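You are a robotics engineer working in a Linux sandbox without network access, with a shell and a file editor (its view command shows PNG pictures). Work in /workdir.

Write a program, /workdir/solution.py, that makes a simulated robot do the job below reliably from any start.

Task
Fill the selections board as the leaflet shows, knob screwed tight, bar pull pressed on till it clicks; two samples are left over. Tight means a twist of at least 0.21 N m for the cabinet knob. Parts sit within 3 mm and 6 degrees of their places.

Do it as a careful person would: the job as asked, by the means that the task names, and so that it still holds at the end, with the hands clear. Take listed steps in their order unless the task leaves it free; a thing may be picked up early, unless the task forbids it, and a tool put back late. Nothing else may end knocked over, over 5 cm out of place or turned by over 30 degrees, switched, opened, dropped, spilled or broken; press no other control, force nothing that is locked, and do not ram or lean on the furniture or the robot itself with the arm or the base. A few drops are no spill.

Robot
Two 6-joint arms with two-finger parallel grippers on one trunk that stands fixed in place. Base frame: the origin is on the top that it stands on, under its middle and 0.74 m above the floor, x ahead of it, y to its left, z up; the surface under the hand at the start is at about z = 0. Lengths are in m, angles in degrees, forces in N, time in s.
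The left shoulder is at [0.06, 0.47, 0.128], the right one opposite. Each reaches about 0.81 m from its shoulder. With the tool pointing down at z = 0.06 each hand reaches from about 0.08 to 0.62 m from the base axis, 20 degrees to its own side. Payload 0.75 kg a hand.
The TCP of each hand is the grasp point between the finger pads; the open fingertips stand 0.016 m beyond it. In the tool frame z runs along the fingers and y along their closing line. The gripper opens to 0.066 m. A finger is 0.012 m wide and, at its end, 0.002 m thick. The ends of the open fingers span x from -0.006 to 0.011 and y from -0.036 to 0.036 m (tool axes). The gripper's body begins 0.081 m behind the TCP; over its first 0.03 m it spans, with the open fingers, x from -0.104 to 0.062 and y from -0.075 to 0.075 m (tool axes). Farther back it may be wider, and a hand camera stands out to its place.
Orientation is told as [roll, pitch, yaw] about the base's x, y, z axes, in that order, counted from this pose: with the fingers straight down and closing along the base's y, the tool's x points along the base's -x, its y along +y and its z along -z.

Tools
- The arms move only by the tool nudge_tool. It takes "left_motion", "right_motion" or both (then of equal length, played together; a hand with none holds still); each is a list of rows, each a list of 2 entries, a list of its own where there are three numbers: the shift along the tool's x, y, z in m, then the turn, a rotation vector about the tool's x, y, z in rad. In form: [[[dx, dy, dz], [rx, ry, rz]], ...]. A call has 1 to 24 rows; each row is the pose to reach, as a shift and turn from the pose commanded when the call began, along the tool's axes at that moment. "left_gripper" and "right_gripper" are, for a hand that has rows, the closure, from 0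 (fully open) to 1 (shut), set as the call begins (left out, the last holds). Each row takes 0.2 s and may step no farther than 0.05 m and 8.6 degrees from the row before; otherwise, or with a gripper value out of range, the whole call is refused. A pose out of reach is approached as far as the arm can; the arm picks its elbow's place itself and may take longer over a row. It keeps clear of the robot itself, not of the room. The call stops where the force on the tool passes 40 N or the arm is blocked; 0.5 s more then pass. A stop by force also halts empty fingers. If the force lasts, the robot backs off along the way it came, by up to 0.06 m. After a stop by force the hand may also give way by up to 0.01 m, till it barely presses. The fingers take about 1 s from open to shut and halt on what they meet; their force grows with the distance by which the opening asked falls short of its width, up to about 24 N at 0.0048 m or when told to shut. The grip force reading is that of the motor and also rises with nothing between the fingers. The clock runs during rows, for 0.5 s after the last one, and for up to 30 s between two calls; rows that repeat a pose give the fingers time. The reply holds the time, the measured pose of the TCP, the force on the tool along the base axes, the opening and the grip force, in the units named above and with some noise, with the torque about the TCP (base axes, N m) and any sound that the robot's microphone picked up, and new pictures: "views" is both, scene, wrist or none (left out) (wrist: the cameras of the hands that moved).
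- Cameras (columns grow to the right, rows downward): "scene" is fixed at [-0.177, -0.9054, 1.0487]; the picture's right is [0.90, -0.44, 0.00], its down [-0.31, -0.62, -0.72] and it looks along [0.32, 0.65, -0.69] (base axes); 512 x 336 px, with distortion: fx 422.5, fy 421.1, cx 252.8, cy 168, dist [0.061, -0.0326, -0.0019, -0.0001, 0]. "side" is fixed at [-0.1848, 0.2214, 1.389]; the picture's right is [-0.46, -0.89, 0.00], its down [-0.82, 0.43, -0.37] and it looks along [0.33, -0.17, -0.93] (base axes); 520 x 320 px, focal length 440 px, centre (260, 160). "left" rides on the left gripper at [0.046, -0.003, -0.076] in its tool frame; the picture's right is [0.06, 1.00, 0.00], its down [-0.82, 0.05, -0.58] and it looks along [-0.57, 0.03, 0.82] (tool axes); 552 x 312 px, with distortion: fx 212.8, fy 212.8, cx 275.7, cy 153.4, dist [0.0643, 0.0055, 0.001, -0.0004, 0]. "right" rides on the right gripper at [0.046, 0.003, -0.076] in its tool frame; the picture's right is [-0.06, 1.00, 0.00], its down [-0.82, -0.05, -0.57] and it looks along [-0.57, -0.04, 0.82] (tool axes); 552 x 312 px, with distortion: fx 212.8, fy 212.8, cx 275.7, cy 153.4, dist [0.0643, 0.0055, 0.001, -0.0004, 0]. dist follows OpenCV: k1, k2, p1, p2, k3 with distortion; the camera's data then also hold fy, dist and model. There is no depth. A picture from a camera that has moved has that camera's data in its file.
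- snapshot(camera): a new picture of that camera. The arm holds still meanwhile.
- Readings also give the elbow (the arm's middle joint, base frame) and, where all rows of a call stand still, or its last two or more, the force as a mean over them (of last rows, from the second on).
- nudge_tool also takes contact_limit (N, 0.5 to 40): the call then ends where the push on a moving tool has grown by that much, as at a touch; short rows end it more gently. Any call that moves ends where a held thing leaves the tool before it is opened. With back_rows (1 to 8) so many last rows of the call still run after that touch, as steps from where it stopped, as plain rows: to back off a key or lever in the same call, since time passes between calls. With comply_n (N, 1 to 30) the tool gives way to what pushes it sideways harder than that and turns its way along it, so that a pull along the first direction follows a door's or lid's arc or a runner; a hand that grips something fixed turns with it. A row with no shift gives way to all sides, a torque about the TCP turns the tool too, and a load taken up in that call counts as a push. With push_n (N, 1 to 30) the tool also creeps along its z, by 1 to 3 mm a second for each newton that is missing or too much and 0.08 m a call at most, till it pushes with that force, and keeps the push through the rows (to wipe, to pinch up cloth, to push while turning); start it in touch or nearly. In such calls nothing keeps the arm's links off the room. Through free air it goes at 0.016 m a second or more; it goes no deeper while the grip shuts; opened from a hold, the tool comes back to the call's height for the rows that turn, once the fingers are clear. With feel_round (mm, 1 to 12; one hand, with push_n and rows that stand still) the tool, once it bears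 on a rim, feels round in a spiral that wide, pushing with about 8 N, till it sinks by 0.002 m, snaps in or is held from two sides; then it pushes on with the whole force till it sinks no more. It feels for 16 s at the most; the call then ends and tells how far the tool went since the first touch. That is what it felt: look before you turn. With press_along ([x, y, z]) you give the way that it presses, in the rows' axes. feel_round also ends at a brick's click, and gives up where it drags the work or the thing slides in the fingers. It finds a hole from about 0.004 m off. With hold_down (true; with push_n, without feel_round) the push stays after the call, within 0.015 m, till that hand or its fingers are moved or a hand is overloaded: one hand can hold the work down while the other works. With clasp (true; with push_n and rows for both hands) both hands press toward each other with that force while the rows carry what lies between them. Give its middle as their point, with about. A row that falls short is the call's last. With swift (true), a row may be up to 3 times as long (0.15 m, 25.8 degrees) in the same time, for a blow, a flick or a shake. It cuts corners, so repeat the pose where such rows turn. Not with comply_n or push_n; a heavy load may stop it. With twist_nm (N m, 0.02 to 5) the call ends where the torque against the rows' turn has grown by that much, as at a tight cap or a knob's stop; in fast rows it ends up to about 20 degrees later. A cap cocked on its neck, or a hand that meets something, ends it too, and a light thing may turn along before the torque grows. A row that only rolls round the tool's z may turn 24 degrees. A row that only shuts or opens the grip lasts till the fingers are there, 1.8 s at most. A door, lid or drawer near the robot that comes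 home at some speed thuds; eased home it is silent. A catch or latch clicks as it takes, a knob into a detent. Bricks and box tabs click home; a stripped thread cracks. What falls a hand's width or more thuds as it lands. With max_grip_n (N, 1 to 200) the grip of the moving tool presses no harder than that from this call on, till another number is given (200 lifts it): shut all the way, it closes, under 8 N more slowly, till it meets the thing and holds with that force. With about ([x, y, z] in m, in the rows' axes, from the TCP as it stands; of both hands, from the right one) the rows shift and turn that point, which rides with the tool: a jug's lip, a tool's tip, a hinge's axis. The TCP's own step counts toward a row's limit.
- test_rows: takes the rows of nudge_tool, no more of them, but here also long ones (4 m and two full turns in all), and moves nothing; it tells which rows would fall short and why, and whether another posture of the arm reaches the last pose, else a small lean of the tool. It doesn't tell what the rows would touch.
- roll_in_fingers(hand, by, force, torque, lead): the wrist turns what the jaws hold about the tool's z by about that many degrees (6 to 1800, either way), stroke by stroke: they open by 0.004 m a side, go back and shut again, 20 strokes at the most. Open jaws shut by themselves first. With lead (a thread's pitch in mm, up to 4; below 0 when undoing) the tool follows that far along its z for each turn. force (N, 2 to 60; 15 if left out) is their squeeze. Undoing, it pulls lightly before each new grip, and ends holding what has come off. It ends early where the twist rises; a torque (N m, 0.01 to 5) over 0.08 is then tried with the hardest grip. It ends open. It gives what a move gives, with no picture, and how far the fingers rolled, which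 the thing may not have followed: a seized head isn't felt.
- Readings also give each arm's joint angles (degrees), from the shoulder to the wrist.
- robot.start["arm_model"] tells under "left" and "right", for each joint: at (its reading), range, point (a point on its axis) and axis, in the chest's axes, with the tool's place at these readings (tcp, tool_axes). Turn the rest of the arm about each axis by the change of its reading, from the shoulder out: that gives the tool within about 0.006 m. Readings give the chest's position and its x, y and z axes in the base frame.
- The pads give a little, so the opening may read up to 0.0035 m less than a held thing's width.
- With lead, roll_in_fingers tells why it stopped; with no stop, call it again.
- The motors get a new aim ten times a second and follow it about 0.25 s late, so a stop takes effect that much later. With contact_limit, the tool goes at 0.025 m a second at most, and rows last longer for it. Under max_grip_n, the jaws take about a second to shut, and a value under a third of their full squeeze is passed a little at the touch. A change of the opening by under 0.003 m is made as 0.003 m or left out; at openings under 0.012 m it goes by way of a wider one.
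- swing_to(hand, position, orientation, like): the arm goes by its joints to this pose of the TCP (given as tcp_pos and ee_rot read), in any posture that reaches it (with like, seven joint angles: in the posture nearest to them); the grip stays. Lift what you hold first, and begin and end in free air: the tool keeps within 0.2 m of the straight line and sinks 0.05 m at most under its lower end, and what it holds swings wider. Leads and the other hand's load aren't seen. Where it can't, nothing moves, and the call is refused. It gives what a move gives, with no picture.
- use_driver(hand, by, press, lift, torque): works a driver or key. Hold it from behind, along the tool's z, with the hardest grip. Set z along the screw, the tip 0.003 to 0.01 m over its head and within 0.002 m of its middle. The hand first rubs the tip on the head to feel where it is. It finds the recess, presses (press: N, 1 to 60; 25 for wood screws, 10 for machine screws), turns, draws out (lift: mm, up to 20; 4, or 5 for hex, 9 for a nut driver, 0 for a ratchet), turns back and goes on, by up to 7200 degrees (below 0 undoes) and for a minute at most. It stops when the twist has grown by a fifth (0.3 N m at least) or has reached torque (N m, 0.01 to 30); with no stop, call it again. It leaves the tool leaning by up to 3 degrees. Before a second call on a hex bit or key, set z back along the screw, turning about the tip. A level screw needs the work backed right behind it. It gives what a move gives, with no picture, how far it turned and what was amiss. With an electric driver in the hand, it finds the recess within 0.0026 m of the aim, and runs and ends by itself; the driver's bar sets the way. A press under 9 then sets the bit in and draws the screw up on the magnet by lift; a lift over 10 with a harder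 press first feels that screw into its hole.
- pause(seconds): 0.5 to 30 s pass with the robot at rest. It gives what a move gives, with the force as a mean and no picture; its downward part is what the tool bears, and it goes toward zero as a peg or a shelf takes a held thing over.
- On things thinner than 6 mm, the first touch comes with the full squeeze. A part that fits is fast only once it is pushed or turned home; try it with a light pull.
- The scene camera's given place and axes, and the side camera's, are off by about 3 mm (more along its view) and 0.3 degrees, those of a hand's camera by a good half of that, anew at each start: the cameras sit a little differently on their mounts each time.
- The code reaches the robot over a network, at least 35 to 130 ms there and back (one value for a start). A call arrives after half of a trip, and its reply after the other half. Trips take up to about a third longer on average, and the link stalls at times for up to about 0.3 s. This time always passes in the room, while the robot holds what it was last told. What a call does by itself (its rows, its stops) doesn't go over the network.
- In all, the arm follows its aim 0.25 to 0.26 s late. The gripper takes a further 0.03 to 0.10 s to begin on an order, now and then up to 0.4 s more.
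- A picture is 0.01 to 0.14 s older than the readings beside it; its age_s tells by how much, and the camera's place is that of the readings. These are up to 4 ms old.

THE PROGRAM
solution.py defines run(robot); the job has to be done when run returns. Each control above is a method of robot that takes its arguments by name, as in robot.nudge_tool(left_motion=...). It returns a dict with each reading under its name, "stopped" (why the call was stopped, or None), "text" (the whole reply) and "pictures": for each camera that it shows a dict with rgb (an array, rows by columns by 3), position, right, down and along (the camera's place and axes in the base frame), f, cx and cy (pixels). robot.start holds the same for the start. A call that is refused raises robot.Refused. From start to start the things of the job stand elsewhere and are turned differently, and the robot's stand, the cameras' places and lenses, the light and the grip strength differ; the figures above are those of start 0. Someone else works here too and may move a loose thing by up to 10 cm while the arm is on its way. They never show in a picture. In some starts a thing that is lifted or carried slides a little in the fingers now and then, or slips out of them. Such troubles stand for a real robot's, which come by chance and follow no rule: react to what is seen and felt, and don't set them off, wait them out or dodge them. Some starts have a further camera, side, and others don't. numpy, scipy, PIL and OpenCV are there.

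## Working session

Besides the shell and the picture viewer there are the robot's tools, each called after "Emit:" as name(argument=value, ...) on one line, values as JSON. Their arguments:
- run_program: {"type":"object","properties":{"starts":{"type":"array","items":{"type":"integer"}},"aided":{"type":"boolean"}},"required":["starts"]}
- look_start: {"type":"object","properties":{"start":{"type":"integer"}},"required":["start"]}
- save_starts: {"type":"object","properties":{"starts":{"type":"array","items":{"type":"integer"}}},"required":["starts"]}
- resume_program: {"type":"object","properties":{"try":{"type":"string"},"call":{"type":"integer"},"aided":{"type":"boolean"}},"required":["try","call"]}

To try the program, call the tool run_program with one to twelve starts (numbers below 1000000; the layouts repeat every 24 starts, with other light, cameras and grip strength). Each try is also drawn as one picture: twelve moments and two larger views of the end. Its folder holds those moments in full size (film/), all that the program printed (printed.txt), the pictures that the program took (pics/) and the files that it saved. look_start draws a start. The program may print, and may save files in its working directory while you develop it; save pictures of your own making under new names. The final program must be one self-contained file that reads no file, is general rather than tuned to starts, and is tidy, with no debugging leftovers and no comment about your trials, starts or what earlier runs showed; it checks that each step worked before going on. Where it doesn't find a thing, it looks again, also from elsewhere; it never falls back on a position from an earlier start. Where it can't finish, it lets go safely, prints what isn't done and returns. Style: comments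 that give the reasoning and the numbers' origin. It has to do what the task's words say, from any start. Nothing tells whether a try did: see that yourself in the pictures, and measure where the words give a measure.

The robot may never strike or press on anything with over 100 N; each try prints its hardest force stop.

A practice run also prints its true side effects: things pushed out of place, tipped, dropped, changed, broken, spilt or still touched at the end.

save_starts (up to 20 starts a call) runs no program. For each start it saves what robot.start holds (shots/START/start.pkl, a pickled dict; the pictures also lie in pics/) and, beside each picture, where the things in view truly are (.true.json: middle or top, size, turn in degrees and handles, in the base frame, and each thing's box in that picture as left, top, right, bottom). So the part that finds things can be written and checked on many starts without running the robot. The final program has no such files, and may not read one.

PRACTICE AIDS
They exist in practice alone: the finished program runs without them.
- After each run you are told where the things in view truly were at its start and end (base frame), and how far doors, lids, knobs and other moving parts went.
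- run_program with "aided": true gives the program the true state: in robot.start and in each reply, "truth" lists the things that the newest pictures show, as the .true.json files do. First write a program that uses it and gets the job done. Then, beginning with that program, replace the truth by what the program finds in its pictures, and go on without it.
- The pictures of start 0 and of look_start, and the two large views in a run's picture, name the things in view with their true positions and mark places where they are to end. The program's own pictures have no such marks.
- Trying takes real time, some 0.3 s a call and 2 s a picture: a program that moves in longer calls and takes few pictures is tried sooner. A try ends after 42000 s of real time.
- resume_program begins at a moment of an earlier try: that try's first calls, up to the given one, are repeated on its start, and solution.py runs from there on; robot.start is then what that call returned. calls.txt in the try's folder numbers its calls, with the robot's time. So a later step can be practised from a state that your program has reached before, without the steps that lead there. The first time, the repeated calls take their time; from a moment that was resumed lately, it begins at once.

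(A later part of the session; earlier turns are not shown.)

```bash
cd /workdir && cat src/45_search* src/48_scene*
```

```text
# --------------------------------------------------------------------------------------
# Finding things in a set of pictures
# --------------------------------------------------------------------------------------
# The leaflet is an A3 sheet that leans back by 27 degrees on a prop. Its frame has the origin
# under the middle of the sheet's lower edge; the body is the whole tent.
LEAFLET_WIDTH, LEAFLET_SLOPE = 0.42, np.array([0.132, 0.0, 0.265])
LEAFLET = Body(stack((rectangle(0.193, LEAFLET_WIDTH) + [0.0965, 0], 0),
                     (rectangle(2 * MM, LEAFLET_WIDTH) + LEAFLET_SLOPE[:2], LEAFLET_SLOPE[2])),
               spacing=10 * MM)

CELL = 3 * MM
PLAN = np.stack(np.meshgrid(np.arange(-0.42, 0.44, CELL), np.arange(-0.68, 0.68, CELL),
                            indexing="ij"), axis=-1)


def locate_leaflet(views):
    """The leaflet's pose, from where white paper meets the table, and how well that shows."""
    slope, across = unit(LEAFLET_SLOPE), np.linspace(-0.2, 0.2, 30)
    rising = np.linspace(0.01, 0.2, 14)
    border = np.vstack([np.c_[0 * across, across, 0 * across]]
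                       + [rising[:, None] * slope + [0, side * LEAFLET_WIDTH / 2, 0] for side in (-1, 1)])
    inward = np.repeat([slope, [0, 1, 0], [0, -1, 0]], [30, 14, 14], axis=0)
    guess = flat_pose(0.19, 0, 0, 0)  # only the middle of the search, which spans the whole table
    papers = [view.chances["marble"] + view.chances["ash"] for view in views]

    def score(steps, number):
        poses = moved(guess, steps @ np.eye(6)[[0, 1, 5]])
        depth = max(3 * MM, 20 * MM * 0.6**number)
        sums, counts = np.zeros((2, len(steps), len(border)))
        for view, paper in zip(views, papers):
            inner, outer = (view.project(apply(poses, border + k * depth * inward)) for k in (1, -1))
            clear = view.clear(inner) & view.clear(outer)
            sums += (sample(paper, inner) - sample(paper, outer)) * clear
            counts += clear
        return (sums / (counts + 0.5)).mean(axis=1)

    step = evolve(score, np.array([0.06, 0.1, 12 * DEG]), 8, 2500, 400)
    return moved(guess, step @ np.eye(6)[[0, 1, 5]]), score(step[None], 8)[0]


def hide(view, body, T):
    """Mask the pixels that a body covers."""
    local = apply(inverse(view.pose) @ T, body.points)
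    uv = view.pixels(local[local[:, 2] > 0.2 * np.linalg.norm(local, axis=1)])
    if len(uv):
        cv2.fillConvexPoly(view.hidden, cv2.convexHull(np.round(uv).astype(np.int32)), 1)


def worth(view, points):
    """How well a view shows these places: near and from above is best."""
    sight = view.pose[:3, 3] - points
    distance = np.linalg.norm(sight, axis=-1)
    return view.clear(view.project(points)) * np.clip(sight[..., 2] / distance, 0, 1) ** 3 / distance


def plan_maps(views, colours, heights):
    """The chance of each colour over the table's plan, at these heights, as all views see it."""
    points = np.dstack([PLAN, np.broadcast_to(heights, PLAN.shape[:2])])
    sums, total = dict.fromkeys(colours, 0.0), 0.3
    for view in views:
        uv, weight = view.project(points), worth(view, points)
        total = total + weight
        for colour in colours:
            sums[colour] = sums[colour] + weight * sample(view.chances[colour], uv)
    return {colour: np.float32(sums[colour] / total) for colour in colours}


def plan_matches(part, rest, chance, free, count):
    """The free places and the yaws at which the part's plan best rings a patch of this chance."""
    period = part.period if rest[2, 2] > 0.5 else 2 * np.pi
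    half = int(part.body.radius / CELL) + 6
    yaws, responses = np.arange(0, max(period, 1e-3) - 1e-6, 12 * DEG), []
    for yaw in yaws:
        inside = np.zeros((2 * half + 1, 2 * half + 1), np.uint8)
        for corners in part.body.pieces:
            cells = apply(flat_pose(0, 0, 0, yaw) @ rest, corners)[:, 1::-1] / CELL + half
            cv2.fillConvexPoly(inside, cv2.convexHull(np.round(cells * 16).astype(np.int32)), 1, shift=4)
        ring = cv2.dilate(inside, cv2.getStructuringElement(cv2.MORPH_ELLIPSE, (9, 9))) - inside
        # The ring counts double, so that the border of a large patch, such as an arm, is no match.
        kernel = np.float32(inside / inside.sum() - 2 * (ring / ring.sum()))
        responses.append(cv2.filter2D(chance, -1, kernel) * free)
    response, which, matches = np.max(responses, axis=0), np.argmax(responses, axis=0), []
    while len(matches) < count and response.max() > 0.1:
        cell = np.unravel_index(response.argmax(), response.shape)
        matches.append((PLAN[cell], yaws[which[cell]]))
        response[np.linalg.norm(PLAN - PLAN[cell], axis=-1) < 35 * MM] = 0
    return matches


def hole_shows(part, views, T):
    """From 0 to 1, how clearly the middle of a part's top is darker than its surroundings."""
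    rings = [np.c_[regular(across, 12), np.full(12, part.height)] for across in (3 * MM, 17 * MM)]
    contrasts = []
    for view in views:
        uv = view.project(apply(T, np.array(rings)))
        if view.clear(uv).all():
            inner, outer = sample(view.opponents, uv)[..., 0]
            contrasts.append(1 - inner.min() / (np.percentile(outer, 25) + 0.02))
    return np.clip((np.mean(contrasts) - 0.1) / 0.2, 0, 1) if contrasts else 0.5


def fit_resting(part, views, T, reach, tilt=0.0):
    """The pose within about reach of T of a part at rest, and a score from 0 to 2."""
    frame = pose(apply(T, part.body.middle[None])[0])
    yaw = 0.0 if part.period == 0 and T[2, 2] > 0.5 else 6 * DEG
    T, _ = match_colour(part, views, T, frame, np.array([reach, reach, 1.5 * MM + 0.02 * tilt, tilt, tilt, yaw]))
    frame = pose(apply(T, part.body.middle[None])[0])
    T, share = match_edges(part, views, T, frame, np.array([4 * MM, 4 * MM, 3 * MM, tilt, tilt, yaw]))
    score = share + colour_scores(part, views, T, T[None])[0]
    if part.name in ("backplate", "knob", "yellow"):  # alike from above, but for the plate's hole
        score -= 0.6 * abs(hole_shows(part, views, T) - (part.name == "backplate"))
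    return T, score


def best_views(views, at, count=4):
    """The views that show the surroundings of a place best."""
    ring = at + np.c_[regular(50 * MM, 8), np.zeros(8)]
    worths = np.array([worth(view, ring).mean() for view in views])
    return [views[k] for k in np.argsort(-worths)[:count] if worths[k] > 0.25 * worths.max()]


# --------------------------------------------------------------------------------------
# The scene: where everything is. Poses are told in the frame that the board had at first.
# --------------------------------------------------------------------------------------
BOARD_SLAB = Body(prism(rectangle(*BOARD_SIZE), BOARD_TOP), spacing=8 * MM)
DOOR = Body(prism(DOOR_RIM, DOOR_TOP), spacing=5 * MM)
STUD_AND_PINS = Body(prism(STUD + regular(6 * MM, 4), STUD_TOP),
                     *(prism(PINS + [x, 0] + regular(6 * MM, 4), PIN_TOP) for x in (-POST, POST)))

# The robot's own fixed pieces as its cameras show them: a mast, and a plate and turret per arm.
MAST = Body(prism(regular(0.105, 12), 0.04), prism(regular(0.07, 12), 0.5), spacing=10 * MM)
ARM_FOOT = Body(prism(regular(0.2, 8), 0.02), prism(regular(0.12, 12), 0.17), spacing=10 * MM)

FOUND = 1.0  # the score of fit_resting from which a part counts as seen; a good view gives 1.6


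class Scene:
    def __init__(self, base, shoulders):
        self.parts = make_parts()
        self.board = pose()
        self.leaflet = None
        self.robot = [(MAST, base)] + [(ARM_FOOT, base @ pose([x, y, 0])) for x, y, _ in shoulders]
        self.inland = np.zeros(PLAN.shape[:2])  # each cell's distance from anything unknown

    def seat(self, part):
        """Where a part belongs, in the board's own frame."""
        if part.name in RECESSES:
            return pose([*np.array(RECESSES[part.name][0]) * MM, RECESS_FLOOR])
        return pose({"backplate": [*STUD, STUD_FOOT], "knob": [*STUD, STUD_FOOT + 10 * MM],
                     "pull": [*PINS, DOOR_TOP]}[part.name])

    def seated(self):
        """The bodies that are on the board for good, with their poses in its frame."""
        return [(part.body, self.seat(part)) for part in self.parts.values() if part.seated]

    def board_bodies(self):
        return [(body, self.board @ T) for body, T in
                [(BOARD_SLAB, pose()), (DOOR, pose()), (STUD_AND_PINS, pose())] + self.seated()]

    def obstacles(self, but=None):
        loose = [(part.body, part.pose) for part in self.parts.values()
                 if part.pose is not None and not part.seated and part is not but]
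        leaflet = [] if self.leaflet is None else [(LEAFLET, self.leaflet)]
        return self.robot + self.board_bodies() + loose + leaflet

    def plan_heights(self, bodies):
        """The height of the tallest of these bodies over each cell of the plan."""
        heights = np.zeros(PLAN.shape[:2], np.float32)
        pieces = [apply(T, corners) for body, T in bodies for corners in body.pieces]
        for corners in sorted(pieces, key=lambda corners: corners[:, 2].max()):
            cells = np.round((corners[:, :2] - PLAN[0, 0])[:, ::-1] / CELL).astype(np.int32)
            cv2.fillConvexPoly(heights, cv2.convexHull(cells), float(corners[:, 2].max()))
        return heights

    def read_survey(self, views):
        """Find the leaflet and all loose parts anew in pictures that cover the table."""
        leaflet, score = locate_leaflet(views)
        if score > 0.3:
            self.leaflet = leaflet
        tall = self.robot + ([] if self.leaflet is None else [(LEAFLET, self.leaflet)])
        if self.leaflet is not None:
            for view in views:
                hide(view, LEAFLET, self.leaflet)  # it has pictures of the parts on it
        support = self.plan_heights([entry for entry in self.board_bodies() if entry[0] is not STUD_AND_PINS])
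        loose = [part for part in self.parts.values() if not part.seated]
        chances = plan_maps(views, {part.colour for part in loose} | {"table"}, support + 16 * MM)
        free = self.plan_heights(tall) == 0
        taken = [apply(self.board @ T, body.middle[None])[0] for body, T in self.seated()]
        candidates = []
        for part in loose:
            part.pose = None
            for rest in part.rests:
                for at, yaw in plan_matches(part, rest, chances[part.colour], free, 5):
                    candidates += self.tries_at(part, views, flat_pose(*at, 0, yaw) @ rest, support)
        # The best matches go first, and two parts never share a place.
        for score, part, T in sorted(candidates, key=lambda entry: -entry[0]):
            middle = apply(T, part.body.middle[None])[0]
            if score > FOUND and part.pose is None and all(
                    np.linalg.norm(middle - other) > 14 * MM for other in taken):
                part.pose = T
                part.score = score  #D
                taken.append(middle)
        self.candidates = candidates  #D
        known = cv2.dilate(self.plan_heights(self.obstacles()), np.ones((13, 13), np.uint8)) > 0
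        table = known | (cv2.blur(chances["table"], (5, 5)) > 0.35)
        self.inland = CELL * cv2.distanceTransform(np.uint8(table), cv2.DIST_L2, 5)

    def free_places(self, part):
        """Places on the table with room for a part, well away from its edges, and that room."""
        free = np.uint8(self.plan_heights(self.obstacles(part)) == 0)
        room = np.minimum(CELL * cv2.distanceTransform(free, cv2.DIST_L2, 5), self.inland - 40 * MM)
        room = room[::8, ::8] - np.linalg.norm(part.body.corners[:, :2], axis=1).max()
        return PLAN[::8, ::8][room > 10 * MM], room[room > 10 * MM]

    def tries_at(self, part, views, T, support):
        """Fits of a part near T: level on the table, and at any height and tilt on the board."""
        middle = apply(T, part.body.middle[None])[0]
        near = np.linalg.norm(PLAN - middle[:2], axis=-1) < 15 * MM
        tries = []
        for height in np.unique(np.round(support[near], 2)):
            start = shifted(T, UP * support[near][abs(support[near] - height) < 6 * MM].max())
            chosen = best_views(views, middle + UP * height)
            found, score = fit_resting(part, chosen, start, 4 * MM, 8 * DEG if support[near].any() else 0)
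            tries.append((score, part, found))
        return tries
```

```bash
cd /workdir && cat src/50_hand*
```

```text
# --------------------------------------------------------------------------------------
# One arm: what its readings truly mean, and how to move it
# --------------------------------------------------------------------------------------
# How far an arm may be off what it reads: its six joints' zeros, its base against the board
# (shift, turn) and its camera on the gripper (shift, turn). The wrist has the large errors.
ERROR_SPREAD = np.r_[np.array([0.6, 0.8, 0.8, 3, 3, 3]) * DEG,
                     np.array([50, 50, 5]) * MM, np.array([0.8, 0.8, 8]) * DEG,
                     np.array([2, 2, 2]) * MM, np.array([0.2, 0.2, 0.2]) * DEG]


# The joints stick and slip by 0.2 to 0.8 degrees, but do so alike each time a motion is repeated.
# So every approach takes one path: these heights, with the joints that a descent would leave
# at rest (turret and the two rolls) swept in from one side. The sweep is up to 20 mm wide, and a
# rising tool stays up to 15 mm low, so it has to begin well above the parts' tops.
APPROACH_HEIGHTS = np.array([48, 48, 48, 42, 35, 28, 22.5, 18, 13.5, 9, 4.5, 0, 0]) * MM
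APPROACH_SWEEP = np.outer([3, 3, 3, 2, 1] + [0] * 8, [1, 0, 0, 1, 0, 1]) * 2 / 3 * DEG

# Shoulder, elbow and wrist with the tool 0.15 m high and 0.25 m out: clear of mast and leaflet.
FOLDED = np.array([np.nan, -18, 123, np.nan, 75, np.nan]) * DEG


class Trouble(Exception):
    """A step has not worked; the job has to look again and try anew."""


class Hand:
    def __init__(self, robot, side):
        self.robot, self.side = robot, side
        self.chain = Chain(robot.start, side)
        self.outward = np.sign(self.chain.shoulder[1])  # 1 for the left arm, -1 for the right
        self.note(robot.start)
        self.command = self.read
        self.adrift = False  # whether the controller's command may differ from self.command
        self.lens = View(robot.start["pictures"][side])
        self.camera_read = inverse(self.read) @ self.lens.read
        self.lead = np.zeros(6)  # by how much its joints' aims have to lead an approach
        self.heard = ""
        self.held = None  # the part in the fingers
        self.grip = None  # its pose in the tool's frame
        self.first_grip = None  # the same as it was taken
        self.source = None  # the hold at which it was taken
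        self.forget()

    def forget(self):
        self.base_guess = pose()
        self.errors = np.zeros(len(ERROR_SPREAD))
        self.sightings, self.finger_shifts = [], []
        self.table = None

    def note(self, reply):
        angles = Rotation.from_euler("xyz", reply[self.side + "_ee_rot"], degrees=True)
        self.read = pose(reply[self.side + "_tcp_pos"], angles.as_matrix() @ TOOL_DOWN)
        self.width = reply[self.side + "_width"]
        self.force = np.array(reply[self.side + "_ft_force"], float)
        self.twist = -np.dot(reply[self.side + "_ft_torque"], self.read[:3, 2])  # against a right-hand turn

    def call(self, control, **arguments):
        try:
            reply = getattr(self.robot, control)(**arguments)
        except self.robot.Refused as refusal:
            raise Trouble(f"the robot refused a call: {refusal}") from None
        self.heard += "".join(line for line in reply["text"].splitlines() if line.startswith("heard"))
        return reply

    # ---- the error model ----
    def base(self, errors=None):
        """The robot's base frame in the world, which is the board's frame as it first stood."""
        errors = self.errors if errors is None else errors
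        return moved(self.base_guess, errors[..., 6:12], np.zeros(3))

    def mount(self, errors=None):
        """The camera in the tool's frame."""
        errors = self.errors if errors is None else errors
        return moved(self.camera_read, errors[..., 12:])

    def tool_at(self, q):
        return self.base() @ self.chain.forward(q + self.errors[:6])

    def joints_for(self, tool):
        return wrap(self.chain.joints(inverse(self.base()) @ tool) - self.errors[:6])

    @property
    def shoulder(self):
        return apply(self.base(), self.chain.shoulder[None])[0]

    @property
    def tool(self):
        """Where the tool truly is."""
        return self.tool_at(self.chain.joints(self.read))

    @property
    def aim(self):
        """Where the tool has been told to be."""
        return self.tool_at(self.chain.joints(self.command))

    def calibrate(self):
        """Fit the errors to all sightings of the board so far."""
        q, seen, information = map(np.array, zip(*self.sightings))
        # Play in the joints leaves about 0.3 mm and 0.06 degrees that no fixed error explains.
        play = np.diag([0.3 * MM] * 3 + [0.06 * DEG] * 3) ** 2
        whiten = np.swapaxes(np.linalg.cholesky(np.linalg.inv(np.linalg.inv(information) + play)), 1, 2)

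        def misses(steps):
            errors = self.errors + steps
            cameras = (self.base(errors)[:, None] @ self.chain.forward(q + errors[:, None, :6])
                       @ self.mount(errors)[:, None])
            gaps = difference(cameras.reshape(-1, 4, 4), np.tile(seen, (len(steps), 1, 1)))
            return (whiten @ gaps.reshape(len(steps), -1, 6, 1)).reshape(len(steps), -1)

        prior, centre = 1 / ERROR_SPREAD**2, np.zeros(len(ERROR_SPREAD))
        if self.finger_shifts:
            prior[12:15], centre[12:15] = 1 / (0.4 * MM) ** 2, np.median(self.finger_shifts, axis=0)
        for number in range(5):
            miss, jacobian = slopes(misses, len(ERROR_SPREAD))
            size = (miss**2).reshape(-1, 6).mean(axis=1)
            weight = np.repeat(1 / (1 + size / 3) if number else np.ones_like(size), 6)
            self.errors = self.errors - np.linalg.solve(
                jacobian.T @ (jacobian * weight[:, None]) + np.diag(prior),
                jacobian.T @ (weight * miss) + prior * (self.errors - centre))
        return np.sqrt(size)

    def look(self):
        """A new picture, placed in the world, with the fingers masked."""
        view = View(self.call("snapshot", camera=self.side)["pictures"][self.side])
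        both = np.array([self.read, view.read @ inverse(self.camera_read)])
        view.joints = self.chain.joints(both).mean(axis=0)
        view.tool = self.tool_at(view.joints)
        view.pose = view.tool @ self.mount()
        view.hidden = finger_mask(view, self.mount(), self.width)
        if self.table is not None:
            read_colours(view, self.table)
        keep(self, view)  #D
        return view

    # ---- motion ----
    def reaches(self, tools):
        """How far the joints stay from their limits at these poses; below zero if out of reach."""
        return self.chain.margin(self.joints_for(np.asarray(tools)))

    def rows(self, aims):
        """These poses of the tool as the controller's commands, and as the rows of a call."""
        wanted = self.joints_for(np.array(aims))
        joints = np.clip(wanted, *(self.chain.limits + [0.3 * DEG, -0.3 * DEG]).T)
        if not (abs(wanted - joints) < 2 * DEG).all():
            raise Trouble(f"a pose is out of the {self.side} arm's reach")
        commands = self.chain.forward(joints)
        steps = difference(inverse(self.command) @ commands, pose())
        for before, step in zip(steps, steps[1:]):  # let a turn run on beyond half a circle
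            if np.linalg.norm(step[3:] - before[3:]) > np.pi:
                step[3:] -= 2 * np.pi * unit(step[3:])
        return commands, {self.side + "_motion": [[s[:3].tolist(), s[3:].tolist()] for s in steps]}

    def allowed(self, aims):
        """Whether the controller, which keeps clear of the robot itself, would follow this path."""
        if self.reaches(aims).min() < min(self.reaches(self.aim) - DEG, 0):
            return False
        some = np.unique(np.linspace(0, len(aims) - 1, 24).round().astype(int))
        return "short" not in self.call("test_rows", **self.rows(np.array(aims)[some])[1])["text"]

    def play(self, aims, **options):
        """One call with a row for each of these poses. Returns why it was stopped, if it was."""
        commands, rows = self.rows(aims)
        reply = self.call("nudge_tool", **rows, **options)
        self.note(reply)
        stopped = reply["stopped"] or ("it fell short" if "out of reach" in reply["text"] else None)
        self.command = self.read if stopped else commands[-1]
        self.adrift |= bool(stopped)
        # The pads give by up to 3.5 mm, so a narrower reading means empty fingers.
        if self.held and self.width < self.held.width - 5 * MM:
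            lost, self.held = self.held, None
            lost.pose, self.adrift = None, True
            raise Trouble(f"the {lost.name} has slipped out of the fingers")
        return stopped

    def move(self, aims):
        """Follow a path of any length; 23 rows a call keep its turn under half a circle."""
        for first in range(0, len(aims), 23):
            stopped = self.play(aims[first:first + 23])
            if stopped:
                raise Trouble(f"the {self.side} arm was stopped: {stopped}")

    def line(self, goal, stride=30 * MM, start=None):
        """Rows along the straight line to goal."""
        start = self.aim if start is None else start
        gap = difference(goal, start)
        count = int(max(np.linalg.norm(gap[:3]) / stride, np.linalg.norm(gap[3:]) / (6 * DEG))) + 1
        return list(moved(start, np.arange(1, count + 1)[:, None] / count * gap))

    def shift(self, shift, stride=10 * MM):
        self.move(self.line(shifted(self.aim, shift), stride))

    def arc(self, goal, start=None, fold=0.0):
        """Rows along a straight line of the joints, which is in reach if both its ends are.

        With fold, up to 1, the arm first draws in, then turns, and then reaches out again."""
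        a, b = self.joints_for(np.array([self.aim if start is None else start, goal]))
        share = np.linspace(0, 1, 257)[:, None]
        q = a + np.clip((share - fold / 4) / (1 - fold / 2), 0, 1) * (b - a)
        drawn = fold * np.minimum(4 * np.minimum(share, 1 - share), 1)
        return thinned(self.tool_at(q + drawn * np.nan_to_num(FOLDED - q)))

    def approach(self, goal, lead):
        """Rise, then come down to goal by the one path that all approaches take."""
        q = self.joints_for(pose(goal[:3, 3] + APPROACH_HEIGHTS[:, None] * UP, goal[:3, :3]))
        if np.isnan(q).any():
            raise Trouble(f"a pose is out of the {self.side} arm's reach")
        down = self.tool_at(q + lead - APPROACH_SWEEP)
        risen = shifted(self.aim, UP * max(down[0, 2, 3] - self.aim[2, 3], 0))
        self.move(self.line(risen, 20 * MM) + [risen] + self.line(down[0], start=risen) + list(down[1:]))

    def push(self, goal, down):
        """Press down a little harder, steering back to goal, off which the soft joints would skid."""
        miss = difference(self.tool, goal) * [1, 1, 0, 1, 1, 0]
        return self.play(self.line(moved(self.aim, -0.7 * miss - [0, 0, down, 0, 0, 0]), 1.5 * MM))

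    def roll(self, angle, stride, **options):
        """Turn about the tool's z, by 23 strides at most. Returns why it was stopped, if it was."""
        count = int(np.ceil(abs(angle) / stride - 1e-6))
        return self.play(self.aim @ flat_pose(0, 0, 0, np.arange(1, count + 1) / count * angle), **options)

    def wound(self, tools):
        """The last joint's right-hand turn about the tool's z at these poses."""
        return self.chain.mirror * self.joints_for(tools)[..., 5]

    def open(self, width=OPEN):
        self.held = None
        self.play([self.aim] * 2, **{self.side + "_gripper": float(np.clip(1 - width / OPEN, 0, 1))})

    def shut(self, force=200):
        self.play([self.aim] * 3, max_grip_n=force, **{self.side + "_gripper": 1.0})

    def regain(self):
        """After a stop the command is known only roughly; an absolute move, upward, sets it anew."""
        command = shifted(self.command, UP * 20 * MM)
        angles = Rotation.from_matrix(command[:3, :3] @ TOOL_DOWN).as_euler("xyz", degrees=True)
        joints = np.insert(self.chain.joints(command) / DEG, 2, 0.0)
        reply = self.call("swing_to", hand=self.side, position=command[:3, 3].tolist(),
                          orientation=angles.tolist(), like=joints.tolist())
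        self.note(reply)
        self.command, self.adrift = (self.read, True) if reply["stopped"] else (command, False)


def thinned(path):
    """As few of these close-set poses as keep the steps within 35 mm and 7.5 degrees a row."""
    steps = difference(path[1:], path[:-1])
    sizes = np.maximum(np.linalg.norm(steps[:, :3], axis=1) / (35 * MM),
                       np.linalg.norm(steps[:, 3:], axis=1) / (7.5 * DEG))
    rows, gone = [path[0]], 0.0
    for here, size in zip(path, sizes):
        if gone + size > 1:
            rows.append(here)
            gone = 0.0
        gone += size
    return rows + [path[-1]]


class Descent:
    """Learns, by repeating an approach, by how much the joints' aims have to lead the goal."""

    LIMIT = np.array([1.5, 2, 2, 4, 4, 4]) * DEG  # friction and weight never ask for more

    def __init__(self, hand):
        self.hand, self.lead, self.goal, self.count = hand, hand.lead, None, 0

    def to(self, goal):
        self.goal = goal
        self.hand.approach(goal, self.lead)

    def learn(self, tool):
        """Take in where the last approach has ended, and tell by how far that missed."""
        reached, wanted = self.hand.joints_for(np.array([tool, self.goal]))
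        self.count += 1
        # The falling gain averages over the joints' jerks.
        gain = max(self.count**-0.7, 0.35)
        self.lead = np.clip(self.lead - gain * (reached - wanted), -self.LIMIT, self.LIMIT)
        if self.count == 1:  # a first approach always ends in free air, so it holds for others too
            self.hand.lead = self.hand.lead + 0.6 * (self.lead - self.hand.lead)
        log('   lead', mmd(difference(tool, self.goal)), self.lead / DEG)  #D
        return np.linalg.norm(tool[:3, 3] - self.goal[:3, 3])

    def rehearse(self, goal, tolerance=0.0, tries=1):
        for _ in range(tries):
            self.to(goal)
            if self.learn(self.hand.tool) < tolerance:
                break
```

```bash
cd /workdir && cat src/60_plan*
```

```text
# --------------------------------------------------------------------------------------
# Planning: which hand takes a part how, by way of which places, and along which path
# --------------------------------------------------------------------------------------
PAD = np.array([3.8 * MM, 0, TIP])  # midway between the fingertips, in the tool's frame
ROOMY = 40 * MM  # more room than this is not told apart
FIRST_TURN = 255 * DEG  # the wrist's turn that works the knob onto its stud before it is let go


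def grid(xs, ys, zs):
    return np.stack(np.meshgrid(xs, ys, zs), axis=-1).reshape(-1, 3) * MM


def finger_points(opening):
    """Points over both fingers, which taper from their feet to a tip of 12 by 2.5 mm."""
    z = np.array([16, 13, 10, 7, 4, 0, -5, -12, -20, -30, -41, -60])
    back, front, thick = (np.interp(z, [-81, -41, 16], sizes)
                          for sizes in ([-35, -23, -2], [35, 26, 10], [42, 31, 2.5]))
    points = np.vstack([np.c_[back + share * (front - back), outer * thick, z] for share, outer in
                        ((0, 0), (0, 1), (0.25, 1), (0.5, 1), (0.75, 1), (1, 1), (1, 0))])
    points = points * MM + [0, opening / 2, 0]
    return np.vstack([points, points * [1, -1, 1]])


# The gripper's body as the robot's description gives it, its camera, and the wrist behind it.
HOUSING = np.vstack([grid(np.linspace(-104, 62, 9), np.linspace(-75, 75, 8), [-81]),
                     grid([-104, 62], np.linspace(-75, 75, 6), [-111]),
                     grid(np.linspace(-70, 30, 4), [-75, 75], [-111]),
                     grid([32, 62], [-16, 16], [-62]),
                     grid([-70, 0, 62], [-60, 0, 60], [-140]), grid([-45, 0, 45], [-45, 0, 45], [-190])])


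def clearance(tools, points, obstacles, overhang=False):
    """For each pose of the tool, how far these points of it stay from the obstacles.

    With overhang, what is lower than all the points does not count. The table is granted
    10 mm: its height is well known, and a part that is set down touches it first."""
    points = apply(tools, points)
    low, high = points.min(axis=1), points.max(axis=1)
    room = np.minimum(low[:, 2] + 10 * MM, ROOMY)
    for body, T in obstacles:
        corners = apply(T, body.corners)
        near = ((low < corners.max(axis=0) + ROOMY) & (high > corners.min(axis=0) - ROOMY)).all(axis=1)
        if overhang:
            near &= low[:, 2] < corners[:, 2].max()
        local = apply(inverse(T), points[near])
        close = ((local > body.low - ROOMY) & (local < body.high + ROOMY)).all(axis=-1)
        distances = np.full(close.shape, ROOMY)
        distances[close] = body.distances(local[close])
        room[near] = np.minimum(room[near], distances.min(axis=1))
    return room


def shortage(have, want, least):
    """A cost that is 1 at want, grows fast below it and is endless below least."""
    return np.where(have > least, (want / np.maximum(have, least)) ** 2, np.inf)


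class Grasp:
    """The tool's pose in a part's frame, what it costs, and whether it can seat the part."""

    def __init__(self, tip, axes, cost=0.0, seats=True, on_tool=PAD):
        self.tool = pose(np.array(tip) * MM - axes @ on_tool, axes)
        self.cost, self.seats = cost, seats


def grasps(part):
    leans = np.array([0, -10, 10, -20, 20, -30, 30]) * DEG
    # Leaning forward costs more: the camera then looks flatly along the table.
    costs = (leans / np.where(leans > 0, 22 * DEG, 30 * DEG)) ** 2
    if part.name != "pull":
        # The fingertips end 3 mm above a recess's rim, and take the knob round its whole head.
        # A slab is held 20 mm off its middle, so that the camera sees both of its ends.
        along = -20 * (part.period == 180 * DEG)
        tip = {"backplate": 4, "knob": 12}.get(part.name, min(part.height / MM - 9, 10))
        yaw = 90 * DEG if part.period == 60 * DEG else 0  # a hexagon's flats face x
        axial = part.name == "knob"  # the wrist has to turn it about its own axis
        return [Grasp([along, 0, tip + 6 * abs(np.sin(lean))], tool_axes(yaw, lean), cost,
                      not (axial and lean), PAD * [not axial, 1, 1])
                for lean, cost in zip(leans, costs) if part.name != "backplate" or abs(lean) < 25 * DEG]
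    # Upright, the bar is held off its middle for the same reason.
    found = [Grasp([-16, 0, 21], tool_axes(0, lean), cost) for lean, cost in zip(leans[:3], costs)]
    lying = part.rests[1][:3, :3].T
    for yaw in (0, np.pi):
        found += [Grasp([0, -3 + 6 * abs(np.sin(lean)), 26.5], lying @ tool_axes(yaw, lean), cost, False)
                  for lean, cost in zip(leans[:5], costs)]
    # To stand it up, the fingers take a post, closing along the bar. Slanting by 36 degrees while
    # it lies and by 54 once it stands, the gripper's body stays just clear of the table.
    slanted = lying @ tool_axes(-90 * DEG, -36 * DEG)
    return found + [Grasp([x / MM, -0.8, 8], slanted, 0.0, False, np.array([-1.3 * MM, 0, TIP]))
                    for x in (-POST, POST)]


class Hold:
    """One hand's fingers round a part that is at pose, and how far they open there."""

    def __init__(self, hand, grasp, pose, opening):
        self.hand, self.grasp, self.pose, self.opening = hand, grasp, pose, opening
        self.tool = pose @ grasp.tool


class Planner:
    RELAY = 3.0  # the cost of putting a part down and taking it up again

    def __init__(self, scene, hands):
        self.scene, self.hands = scene, hands

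    def board_in_view(self, hand, tools):
        """How much of the board's pattern the camera sees ahead of the fingers; 1 is plenty."""
        local = apply(inverse(tools @ hand.mount()) @ self.scene.board, BOARD_EDGES.points[::4])
        uv = hand.lens.pixels(local)
        shown = hand.lens.clear(uv) & (uv[..., 1] < hand.lens.centre[1] + 20) & (local[..., 2] > 0)
        return (shown * (0.1 / np.maximum(local[..., 2], 0.08)) ** 2).sum(axis=1) / 30

    def rate(self, hand, part, tools, at_seat):
        """The cost of each of these poses of the tool, and the opening that suits it."""
        risen = pose(tools[:, :3, 3] + 65 * MM * UP, tools[:, :3, :3])  # where approaches begin
        costs = shortage(np.minimum(hand.reaches(tools), hand.reaches(risen)), 10 * DEG, 3.5 * DEG)
        # Far out, a jerk of the shoulder moves the tool by 4 mm; a wound wrist makes for long ways.
        far = np.linalg.norm(tools[:, :2, 3] - hand.shoulder[:2], axis=1)
        costs += (np.maximum(far - 0.5, 0) / 0.08) ** 2 + 0.3 * np.nan_to_num(hand.wound(tools) / np.pi) ** 2
        if at_seat and part.name == "knob":
            costs[hand.wound(tools) > 165 * DEG - FIRST_TURN] = np.inf
        openings, some = np.zeros(len(tools)), np.isfinite(costs)
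        if some.any():
            tools, obstacles = tools[some], self.scene.obstacles(part)
            room = np.minimum(*(clearance(T, HOUSING, obstacles) for T in (tools, risen[some])))
            costs[some] += shortage(room, 13 * MM, 6 * MM)
            # The tool swerves by up to 5 mm as it lifts, so the fingers open wide where they can.
            widths = part.width + np.array([18, 12, 8]) * MM
            tight = np.array([shortage(clearance(tools, finger_points(width), obstacles, True), 4 * MM, MM)
                              for width in widths]) + [[0], [0.4], [1.2]]
            costs[some] += tight.min(axis=0)
            openings[some] = widths[tight.argmin(axis=0)]
            if at_seat:
                costs[some] += 0.5 / (0.2 + self.board_in_view(hand, tools))
        return costs, openings

    def relay_poses(self, part):
        """A few roomy places, handy for one arm or for both, in every attitude."""
        places, room = self.scene.free_places(part)
        if not len(places):
            return []
        # An arm works best about 0.4 m from its shoulder.
        strain = [abs(np.linalg.norm(places - hand.shoulder[:2], axis=1) - 0.4) for hand in self.hands]
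        chosen = []
        for awkward in strain + [np.maximum(*strain)]:
            merit = np.minimum(room, 70 * MM) - 0.3 * awkward
            for _ in range(2):
                chosen.append(places[merit.argmax()])
                merit[np.linalg.norm(places - chosen[-1], axis=1) < 80 * MM] -= 1
        return [flat_pose(*at, 0, yaw) @ rest for at in np.unique(chosen, axis=0) for rest in part.rests
                for yaw in np.arange(0, (part.period if rest[2, 2] > 0.5 else 2 * np.pi) or 1e-3, 30 * DEG)]

    def table_of_costs(self, part, poses, ways, seat=None):
        """Costs and openings by pose of the part, way of holding it and twin of that pose."""
        twins = np.array(poses)[:, None] @ part.twins()
        costs, openings = np.full((2, len(poses), len(ways), twins.shape[1]), np.inf)
        for k, (hand, grasp) in enumerate(ways):
            if grasp.seats or not seat:
                rated = self.rate(hand, part, (twins @ grasp.tool).reshape(-1, 4, 4), seat)
                costs[:, k], openings[:, k] = np.reshape(rated, (2, len(poses), -1))
        return twins, costs + np.array([grasp.cost for _, grasp in ways])[:, None], openings

    def at_seat(self, part, ways):
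        # At its seat a part is reckoned 2 mm high: it may drop the last bit.
        seat = shifted(self.scene.board @ self.scene.seat(part), 2 * MM * UP)
        return self.table_of_costs(part, [seat], ways, True)

    def best_at_seat(self, part, choices):
        """The best hold on a seated part with one of these grasps."""
        ways = [(hand, grasp) for hand in self.hands for grasp in choices]
        (twins,), (costs,), (openings,) = self.at_seat(part, ways)
        if np.isinf(costs.min()):
            raise Trouble(f"no hand can get at the {part.name} on the board")
        way, twin = np.unravel_index(costs.argmin(), costs.shape)
        return Hold(*ways[way], shifted(twins[twin], -2 * MM * UP), openings[way, twin])

    def next_move(self, part, possible):
        """The holds at which to take a part and to let it go, and whether that is its seat.

        Holds that the test possible turns down are left out."""
        ways = [(hand, grasp) for hand in self.hands for grasp in grasps(part)]
        tables = [self.table_of_costs(part, [part.pose], ways), self.at_seat(part, ways)]
        relays = self.relay_poses(part)
        tables += [self.table_of_costs(part, relays, ways)] if relays else []
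        twins, costs, openings = (np.concatenate(column) for column in zip(*tables))
        for _ in range(40):
            best = costs.min(axis=2)
            # What is still to pay once the part lies at each pose: 0 is its start and 1 its seat.
            onward = np.where(np.arange(len(best)) == 1, 0.0, np.inf)
            for _ in range(2 * bool(relays)):
                onward[2:] = self.RELAY + (best[2:] + (best + onward[:, None]).min(axis=0)).min(axis=1)
            total = best[0] + best + onward[:, None]
            if np.isinf(total.min()):
                break
            target, way = np.unravel_index(total.argmin(), total.shape)
            holds = []
            for k in (0, target):
                twin = costs[k, way].argmin()
                hold = Hold(*ways[way], twins[k, twin], openings[k, way, twin])
                hold.cost = total.min()  #D
                if not possible(hold):
                    log('refused', part.name, k, way, twin)  #D
                    costs[k, way, twin] = np.inf
                    break
                holds.append(hold)
            else:
                return *holds, target == 1
        raise Trouble(f"no hand can take the {part.name} from where it is to its place")

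    def route(self, hand, goal, then=None, must=False):
        """Rows from where the hand is to goal.

        None if every path is too tight, or if the controller would not follow it on to then.
        With must, the least tight one will do."""
        if hand.reaches(goal) < 0:
            return None
        points = np.vstack([HOUSING, finger_points(hand.width)[::2]])
        if hand.held:
            points = np.vstack([points, apply(hand.grip, hand.held.body.points[::5])])
        obstacles = self.scene.obstacles(hand.held)
        found, roomy = [], False
        for count, (path, detour) in enumerate(paths(hand, goal)):
            room = clearance(np.array(path), points, obstacles)
            roomy |= room.min() > min(room[0], room[-1], 16 * MM) - 2 * MM
            if must or room.min() > min(room[0], room[-1], 6 * MM) - MM:
                danger = ((20 * MM / np.maximum(room, MM)) ** 3 - (20 * MM / ROOMY) ** 3).sum()
                found.append((danger + detour, path))
            if roomy and count >= 11:
                break
        for _, path in sorted(found, key=lambda entry: entry[0])[:12 if must else 3]:
            if hand.allowed(path + ([] if then is None else [then])):
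                self.last_room = clearance(np.array(path), points, obstacles)  #D
                return path
        return None


def paths(hand, goal):
    """Ways to goal that go up, across by the joints, and down, each with a cost for its detour.

    Twelve plain ones come first. The others bend at random, for the gripper's wide body may have
    to turn sooner, later or elsewhere so as not to swing into the leaflet or the mast."""
    random = np.random.default_rng(0)
    for bent in [False] + [True] * 6:
        for height in (70 * MM, 100 * MM, 140 * MM, 200 * MM):
            a, b = (highest(hand, T, height) for T in (hand.aim, goal))
            for fold in (0, 0.5, 1):
                if not bent:
                    across = hand.arc(b, a, fold)
                else:
                    first, last = hand.joints_for(np.array([a, b]))
                    q = first + random.uniform(0, 1, 4)[[0, 1, 1, 2, 1, 3]] * (last - first)
                    q[0] += random.uniform(-1, 1) * 35 * DEG
                    via = hand.tool_at(q + fold * random.uniform() * np.nan_to_num(FOLDED - q))
                    across = hand.arc(via, a) + hand.arc(b, via)
                # The arm trails its aim, so it waits a row at each corner.
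                yield hand.line(a, 15 * MM) + across + [b] + hand.line(goal, 15 * MM, b), 20 * height + 2 * fold


def above(tool, height=40 * MM):
    return shifted(tool, height * UP)


def highest(hand, tool, height):
    """The tool raised to this height, or as far toward it as the arm reaches."""
    poses = pose(tool[:3, 3] + np.linspace(0, max(height - tool[2, 3], 0), 12)[:, None] * UP, tool[:3, :3])
    margins = hand.reaches(poses)
    return poses[np.cumprod(margins > min(2 * DEG, margins[0] - 0.5 * DEG)).sum() - 1]
```

```bash
cd /workdir && sed -n 1,280p src/70_job*
```

```text
# --------------------------------------------------------------------------------------
# The job
# --------------------------------------------------------------------------------------
ORDER = [*RECESSES, "backplate", "knob", "pull"]  # as the leaflet numbers its steps

# The height at which a part meets its recess, stud or pins, and how far below that it counts as
# in: about half of what it sinks by a light push. The knob sinks 4 mm, then its thread holds it up.
ENTRY = {"backplate": (STUD_TOP, 10 * MM), "knob": (STUD_TOP, 1.6 * MM), "pull": (PIN_TOP, 4 * MM),
         **dict.fromkeys(RECESSES, (BOARD_TOP, 2.5 * MM))}

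# Poses of the left tool, mirrored for the right one, as x, y, z in the base frame, yaw and lean.
PARK = (0.34, 0.42, 0.25, 0, 0)
FIRST_LOOKS = [(0.22, 0.10, 0.24, -25, 0), (0.20, 0.04, 0.28, -10, 0), (0.26, 0.20, 0.28, -60, 0)]
SURVEY = [(0.30, 0.42, 0.28, 60, 0), (0.44, 0.33, 0.28, 0, 15), (0.40, 0.20, 0.28, -35, 20),
          (0.36, 0.33, 0.28, 0, 5), (0.26, 0.30, 0.28, 0, 0), (0.17, 0.26, 0.28, 0, -5),
          (0.12, 0.23, 0.28, 0, -20), (0.14, 0.24, 0.28, -90, 10), (0.24, 0.24, 0.28, -165, 0)]

# Looks at the board that set the joints' errors apart: the point looked at in mm, the tool's
# yaw, lean and roll, and the camera's distance.
BOARD_LOOKS = [((-20, 40), -70, 15, 0, 0.26), ((-40, 30), -30, 5, 12, 0.22), ((-50, 60), 10, 15, 0, 0.22),
               ((0, 80), -110, 5, -10, 0.22), ((-40, 60), -70, 25, 15, 0.19),
               ((-40, 90), -45, -5, -12, 0.19), ((20, 60), -90, 0, 10, 0.2)]

STROKE = 276 * DEG  # of the wrist on the knob: three calls of 23 slow rows

# Where to try a part, in mm along the tool's x and y, while it won't go in. The recesses leave
# 0.4 mm a side, and a part's place in the fingers is least certain along x.
OFFSETS = [(0, 0), (0, 0), (0.7, 0), (-0.7, 0), (0, 0.7), (0, -0.7), (1.4, 0), (-1.4, 0)]


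def station(hand, x, y, z, yaw, lean):
    return hand.base() @ pose([x, hand.outward * y, z], tool_axes(hand.outward * yaw * DEG, lean * DEG))


def looking(hand, at, yaw, lean, roll, distance):
    """The tool's pose that has a point of the board in the picture's upper part, above the fingers."""
    axes = turn(2, hand.outward * yaw * DEG) @ turn(0, hand.outward * roll * DEG) @ tool_axes(0, lean * DEG)
    eye = apply(hand.mount(), distance * unit(np.array([[0, -0.46, 1]])))[0]
    return pose([at[0] * MM, hand.outward * at[1] * MM, BOARD_TOP] - axes @ eye, axes)


def level_spread(shift, angle):
    """How far off a look at the board may be that has slid by this much, but still lies level."""
    return np.array([shift, shift, 0.7 * MM, 0.15 * DEG, 0.15 * DEG, angle])


def add_sighting(hand, view, shift, angle):
    """Refine a hand's errors on a picture of the board, taken from about where it thinks."""
    mount, share = fit_fingers(view, hand.camera_read, hand.width)
    if share > 0.6:
        hand.finger_shifts.append((mount - hand.camera_read)[:3, 3])
    camera, information, share = fit_board(view, view.pose, np.repeat([shift, angle], 3),
                                           view.pose[:3, 3] + 0.1 * view.pose[:3, 2])
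    if share > 0.6:
        hand.sightings.append((view.joints, camera, information))
        hand.calibrate()
    return share > 0.6


def calibrate(hand):
    """Find the board, and from several looks at it the errors of this arm and its camera."""
    for first in FIRST_LOOKS:
        hand.forget()
        hand.move(hand.arc(station(hand, *first)))
        views = [hand.look()]
        hand.base_guess = inverse(locate_board(views[0], pose()))
        views[0].pose = hand.base_guess @ views[0].pose
        if not add_sighting(hand, views[0], 12 * MM, 2.5 * DEG):
            continue
        for look in BOARD_LOOKS:
            goal = looking(hand, *look)
            if hand.reaches(goal) > 4 * DEG:
                hand.move(hand.arc(goal))
                views.append(hand.look())
                doubt = 3 if len(hand.sightings) < 4 else 1
                add_sighting(hand, views[-1], doubt * 2 * MM, doubt * 0.5 * DEG)
        log('calibrated', hand.side, hand.calibrate(), hand.base()[:3, 3] * 1000)  #D
        if (hand.calibrate() < 2).sum() >= 5:  # residuals in units of their expected size
            for view in views:
                view.pose = hand.tool_at(view.joints) @ hand.mount()
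            hand.table = table_colour(views)
            return
    raise Trouble(f"the {hand.side} hand's camera does not find the board")


class Job:
    def __init__(self, robot):
        self.hands = [Hand(robot, side) for side in ("left", "right")]
        self.scene = self.planner = None
        self.surveys = 0
        self.done = []

    def prepare(self):
        for hand in self.hands[::-1]:
            hand.move(hand.arc(station(hand, *PARK)))
        for hand in self.hands:
            calibrate(hand)
            hand.move(hand.arc(station(hand, *PARK)))
        self.scene = Scene(self.hands[0].base(), [hand.chain.shoulder for hand in self.hands])
        self.planner = Planner(self.scene, self.hands)
        self.survey()

    # ---- getting about ----
    def travel(self, hand, goal, must=False):
        path = self.planner.route(hand, goal) or must and self.planner.route(hand, goal, must=True)
        if not path:
            raise Trouble(f"the {hand.side} arm finds no clear way")
        hand.move(path)

    def park(self, hand):
        if np.linalg.norm(difference(station(hand, *PARK), hand.aim)) > 0.01:
            self.travel(hand, station(hand, *PARK), True)

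    def make_way(self, hand):
        for other in self.hands:
            if other is not hand:
                self.park(other)

    def possible(self, hold):
        self.make_way(hold.hand)
        return self.planner.route(hold.hand, above(hold.tool), hold.tool) is not None

    def withdraw(self, hand, opening):
        """Open, and draw back along the fingers."""
        hand.open(opening)
        hand.shift(-45 * MM * hand.aim[:3, 2])
        if hand.adrift:
            hand.regain()

    # ---- looking ----
    def survey(self):
        """Look over the whole table with both hands, each time from slightly different places."""
        views = []
        vary = np.array([15 * MM, 15 * MM, 0, 20, 0]) * np.sin(self.surveys * np.array([2, 4, 0, 2, 0]))
        self.surveys += 1
        for hand in self.hands:
            self.make_way(hand)
            hand.open()
            for look in SURVEY:
                path = self.planner.route(hand, station(hand, *(look + vary)))
                if path is None: log('survey skips', hand.side, look)  #D
                if path is not None:
                    hand.move(path)
                    views.append(hand.look())
        self.scene.read_survey(views)
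        log_survey(self.scene)  #D

    def find_board(self):
        """Find the board from above, in case it has been moved by more than a close look can follow."""
        for hand in self.hands:
            self.make_way(hand)
            for look in FIRST_LOOKS:
                path = self.planner.route(hand, station(hand, *look))
                if path is None:
                    continue
                hand.move(path)
                view = hand.look()
                for guess in (self.scene.board, locate_board(view, hand.base())):
                    camera, _, share = fit_board(view, inverse(guess) @ view.pose, level_spread(12 * MM, 3 * DEG),
                                                 np.zeros(3), self.scene.seated())
                    log('find board', mmd(difference(view.pose @ inverse(camera), self.scene.board)), share)  #D
                    if share > 0.6:
                        self.scene.board = view.pose @ inverse(camera)
                        return
        raise Trouble("the board is not to be seen")

    def sight_loose(self, hand, part, reach):
        """Find a part anew near where it was. Returns the tool's pose at the picture."""
        view = hand.look()
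        tilted = abs(part.pose[2, :3]).max() < np.cos(2 * DEG)
        found, score = fit_resting(part, [view], part.pose, reach, 3 * DEG * tilted)
        log('loose', part.name, mmd(difference(found, part.pose)), round(score, 2), fit=(part.name, found))  #D
        if score < FOUND:
            raise Trouble(f"the {part.name} is not where it was")
        part.pose = found
        return view.tool

    def sight_held(self, hand, view):
        """Measure how the part sits in the fingers. The pads leave it free only in their plane."""
        part, expected = hand.held, view.tool @ hand.first_grip
        pads = view.tool @ pose(PAD - 4 * MM * UP)
        spread = np.array([2 * MM, 0.5 * MM, 2 * MM, 0.5 * DEG, 3 * DEG, 0.7 * DEG])
        # Over its backplate the knob's outline is brass on brass, but its bevels show well.
        creases = part.name == "knob"
        last = match_edges(part, [view], expected, pads, spread, view.tool @ hand.grip, creases=creases)
        # A wider search finds a part that has slid. Shadows can mislead it, so it has to do better.
        slid = search_edges(part, [view], last[0], pads, spread * [1.25, 0, 1.5, 0, 1.3, 0])
        slid = match_edges(part, [view], expected, pads, spread, slid, creases=creases)
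        merits = [edge_and_colour_scores(part, [view], T, T[None])[0] for T in (last[0], slid[0])]
        hand.grip = inverse(view.tool) @ (slid[0] if merits[1] > merits[0] + 0.02 else last[0])
        log('  held', mmd(difference(hand.grip, hand.first_grip)), np.array(merits), np.array([last[1], slid[1]]), fit=(part.name, view.tool @ hand.grip))  #D

    def sight_board(self, view, part, at, fresh):
        """Measure the board's pose near a part's seat, past that part at its pose at.

        The board is loose, and an arm's errors differ from place to place."""
        board = self.scene.board
        if fresh:
            board = flat_pose(*board[:2, 3], 0, yaw_of(board))
        blockers = self.scene.seated() + [(part.body, inverse(board) @ at)]
        for doubt in (4, 12) if fresh else (1, 4, 12):
            camera, _, share = fit_board(view, inverse(board) @ view.pose, level_spread(doubt * MM, doubt / 4 * DEG),
                                         self.scene.seat(part)[:3, 3], blockers)
            log('  board', doubt, mmd(difference(view.pose @ inverse(camera) @ self.scene.seat(part), self.scene.seat(part))), round(share, 2))  #D
            if share > 0.5:
                self.scene.board = view.pose @ inverse(camera)
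                return
        raise Trouble("the board does not show as expected")

    def sight_seated(self, hand, part, height=0.0):
        """Whether a part that the hand has just left is at its seat, or this high over it.

        One look cannot tell a part that is high from one that is near, so it takes two."""
        scene, seat = self.scene, above(self.scene.seat(part), height)
        views, start = [], hand.aim
        for step in np.array([[0, 0, 0], [70, 0, -15], [25, 60, -15], [25, -60, -15]]) * MM:
            if views:
                path = self.planner.route(hand, start @ pose(step))
                if path is None:
                    continue
                hand.move(path)
            view = hand.look()
            self.sight_board(view, part, scene.board @ seat, True)
            view.pose = inverse(scene.board) @ view.pose
            views.append(view)
            log('  at', fit=(part.name, scene.board @ seat)); DATA[-1]['in_board'] = view.pose  #D
            if len(views) == 2:
                break
        sunk = BOARD_TOP - RECESS_FLOOR if part.name in RECESSES else 1 * MM
        spread = np.array([1.5 * MM, 1.5 * MM, 3 * MM, 4 * DEG, 4 * DEG, DEG * (part.period > 0)])
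        fits = []
        for guess in (seat, match_colour(part, views, above(seat, 2 * MM), seat, spread)[0]):
            found, share = match_edges(part, views, guess, guess, spread, sunk=sunk)
            fits.append((share + colour_scores(part, views, found, found[None])[0], found))
            log('  fit', mmd(difference(found, seat)), round(share, 2), round(fits[-1][0], 2))  #D
        score, found = max(fits, key=lambda fit: fit[0])
        rise, aside = part.off(found, seat)
        log('seated', part.name, mmd(difference(found, seat)), round(score, 2), 'rise', round(rise * 1000, 1), truth(part.name), fit=(part.name, scene.board @ found))  #D
        if score < FOUND:
            part.seated = False
            raise Trouble(f"the {part.name} has not stayed at its place")
        part.pose = scene.board @ found
        # A part that has caught on a recess's rim is 6 mm high there.
        return rise < 3.5 * MM and aside < 2.5 * MM

    # ---- handling ----
    def take(self, part, hold):
        """Pick a part up. Tells False if it lies so differently that the plan no longer holds."""
        hand, grasp = hold.hand, hold.grasp
        part.pose = hold.pose
        hand.open(hold.opening)
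        self.travel(hand, above(hold.tool))
        # First with the fingertips 6 mm over the part, which somebody may have moved meanwhile.
        hover = (apply(part.pose, part.body.corners)[:, 2].max() + 6 * MM
                 - apply(hold.tool, finger_points(hold.opening))[:, 2].min())
        descent = Descent(hand)
        descent.rehearse(above(hold.tool, hover + 4 * MM))
        self.sight_loose(hand, part, 7 * MM)
        change = difference(part.pose, hold.pose)
        if np.linalg.norm(change[:2]) > 8 * MM or np.linalg.norm(change[3:]) > 8 * DEG:
            hand.shift(45 * MM * UP)
            return False
        descent.rehearse(above(part.pose @ grasp.tool, hover), 1.5 * MM, 3)
        for _ in range(4):
            descent.rehearse(part.pose @ grasp.tool)
            tool = self.sight_loose(hand, part, 1.5 * MM)
            miss = difference(inverse(tool) @ part.pose, inverse(grasp.tool))
            if np.linalg.norm(miss[:3]) < 1.8 * MM:
                break
        log('take', part.name, hand.side, mmd(miss), descent.count)  #D
        if np.linalg.norm(miss[:3]) > 4 * MM:
            raise Trouble(f"the fingers do not get down round the {part.name}")
        hand.shut()
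        if not -4 * MM < hand.width - part.width < 1.5 * MM:
            raise Trouble(f"the fingers have not got hold of the {part.name}")
        # Shutting has centred and squared the part between the pads.
        hand.grip = hand.first_grip = moved(inverse(grasp.tool), miss * [1, 0, 1, 0, 1, 0])
        hand.held, hand.source = part, hold
        hand.source.pose = part.pose
        hand.shift(45 * MM * UP)
```

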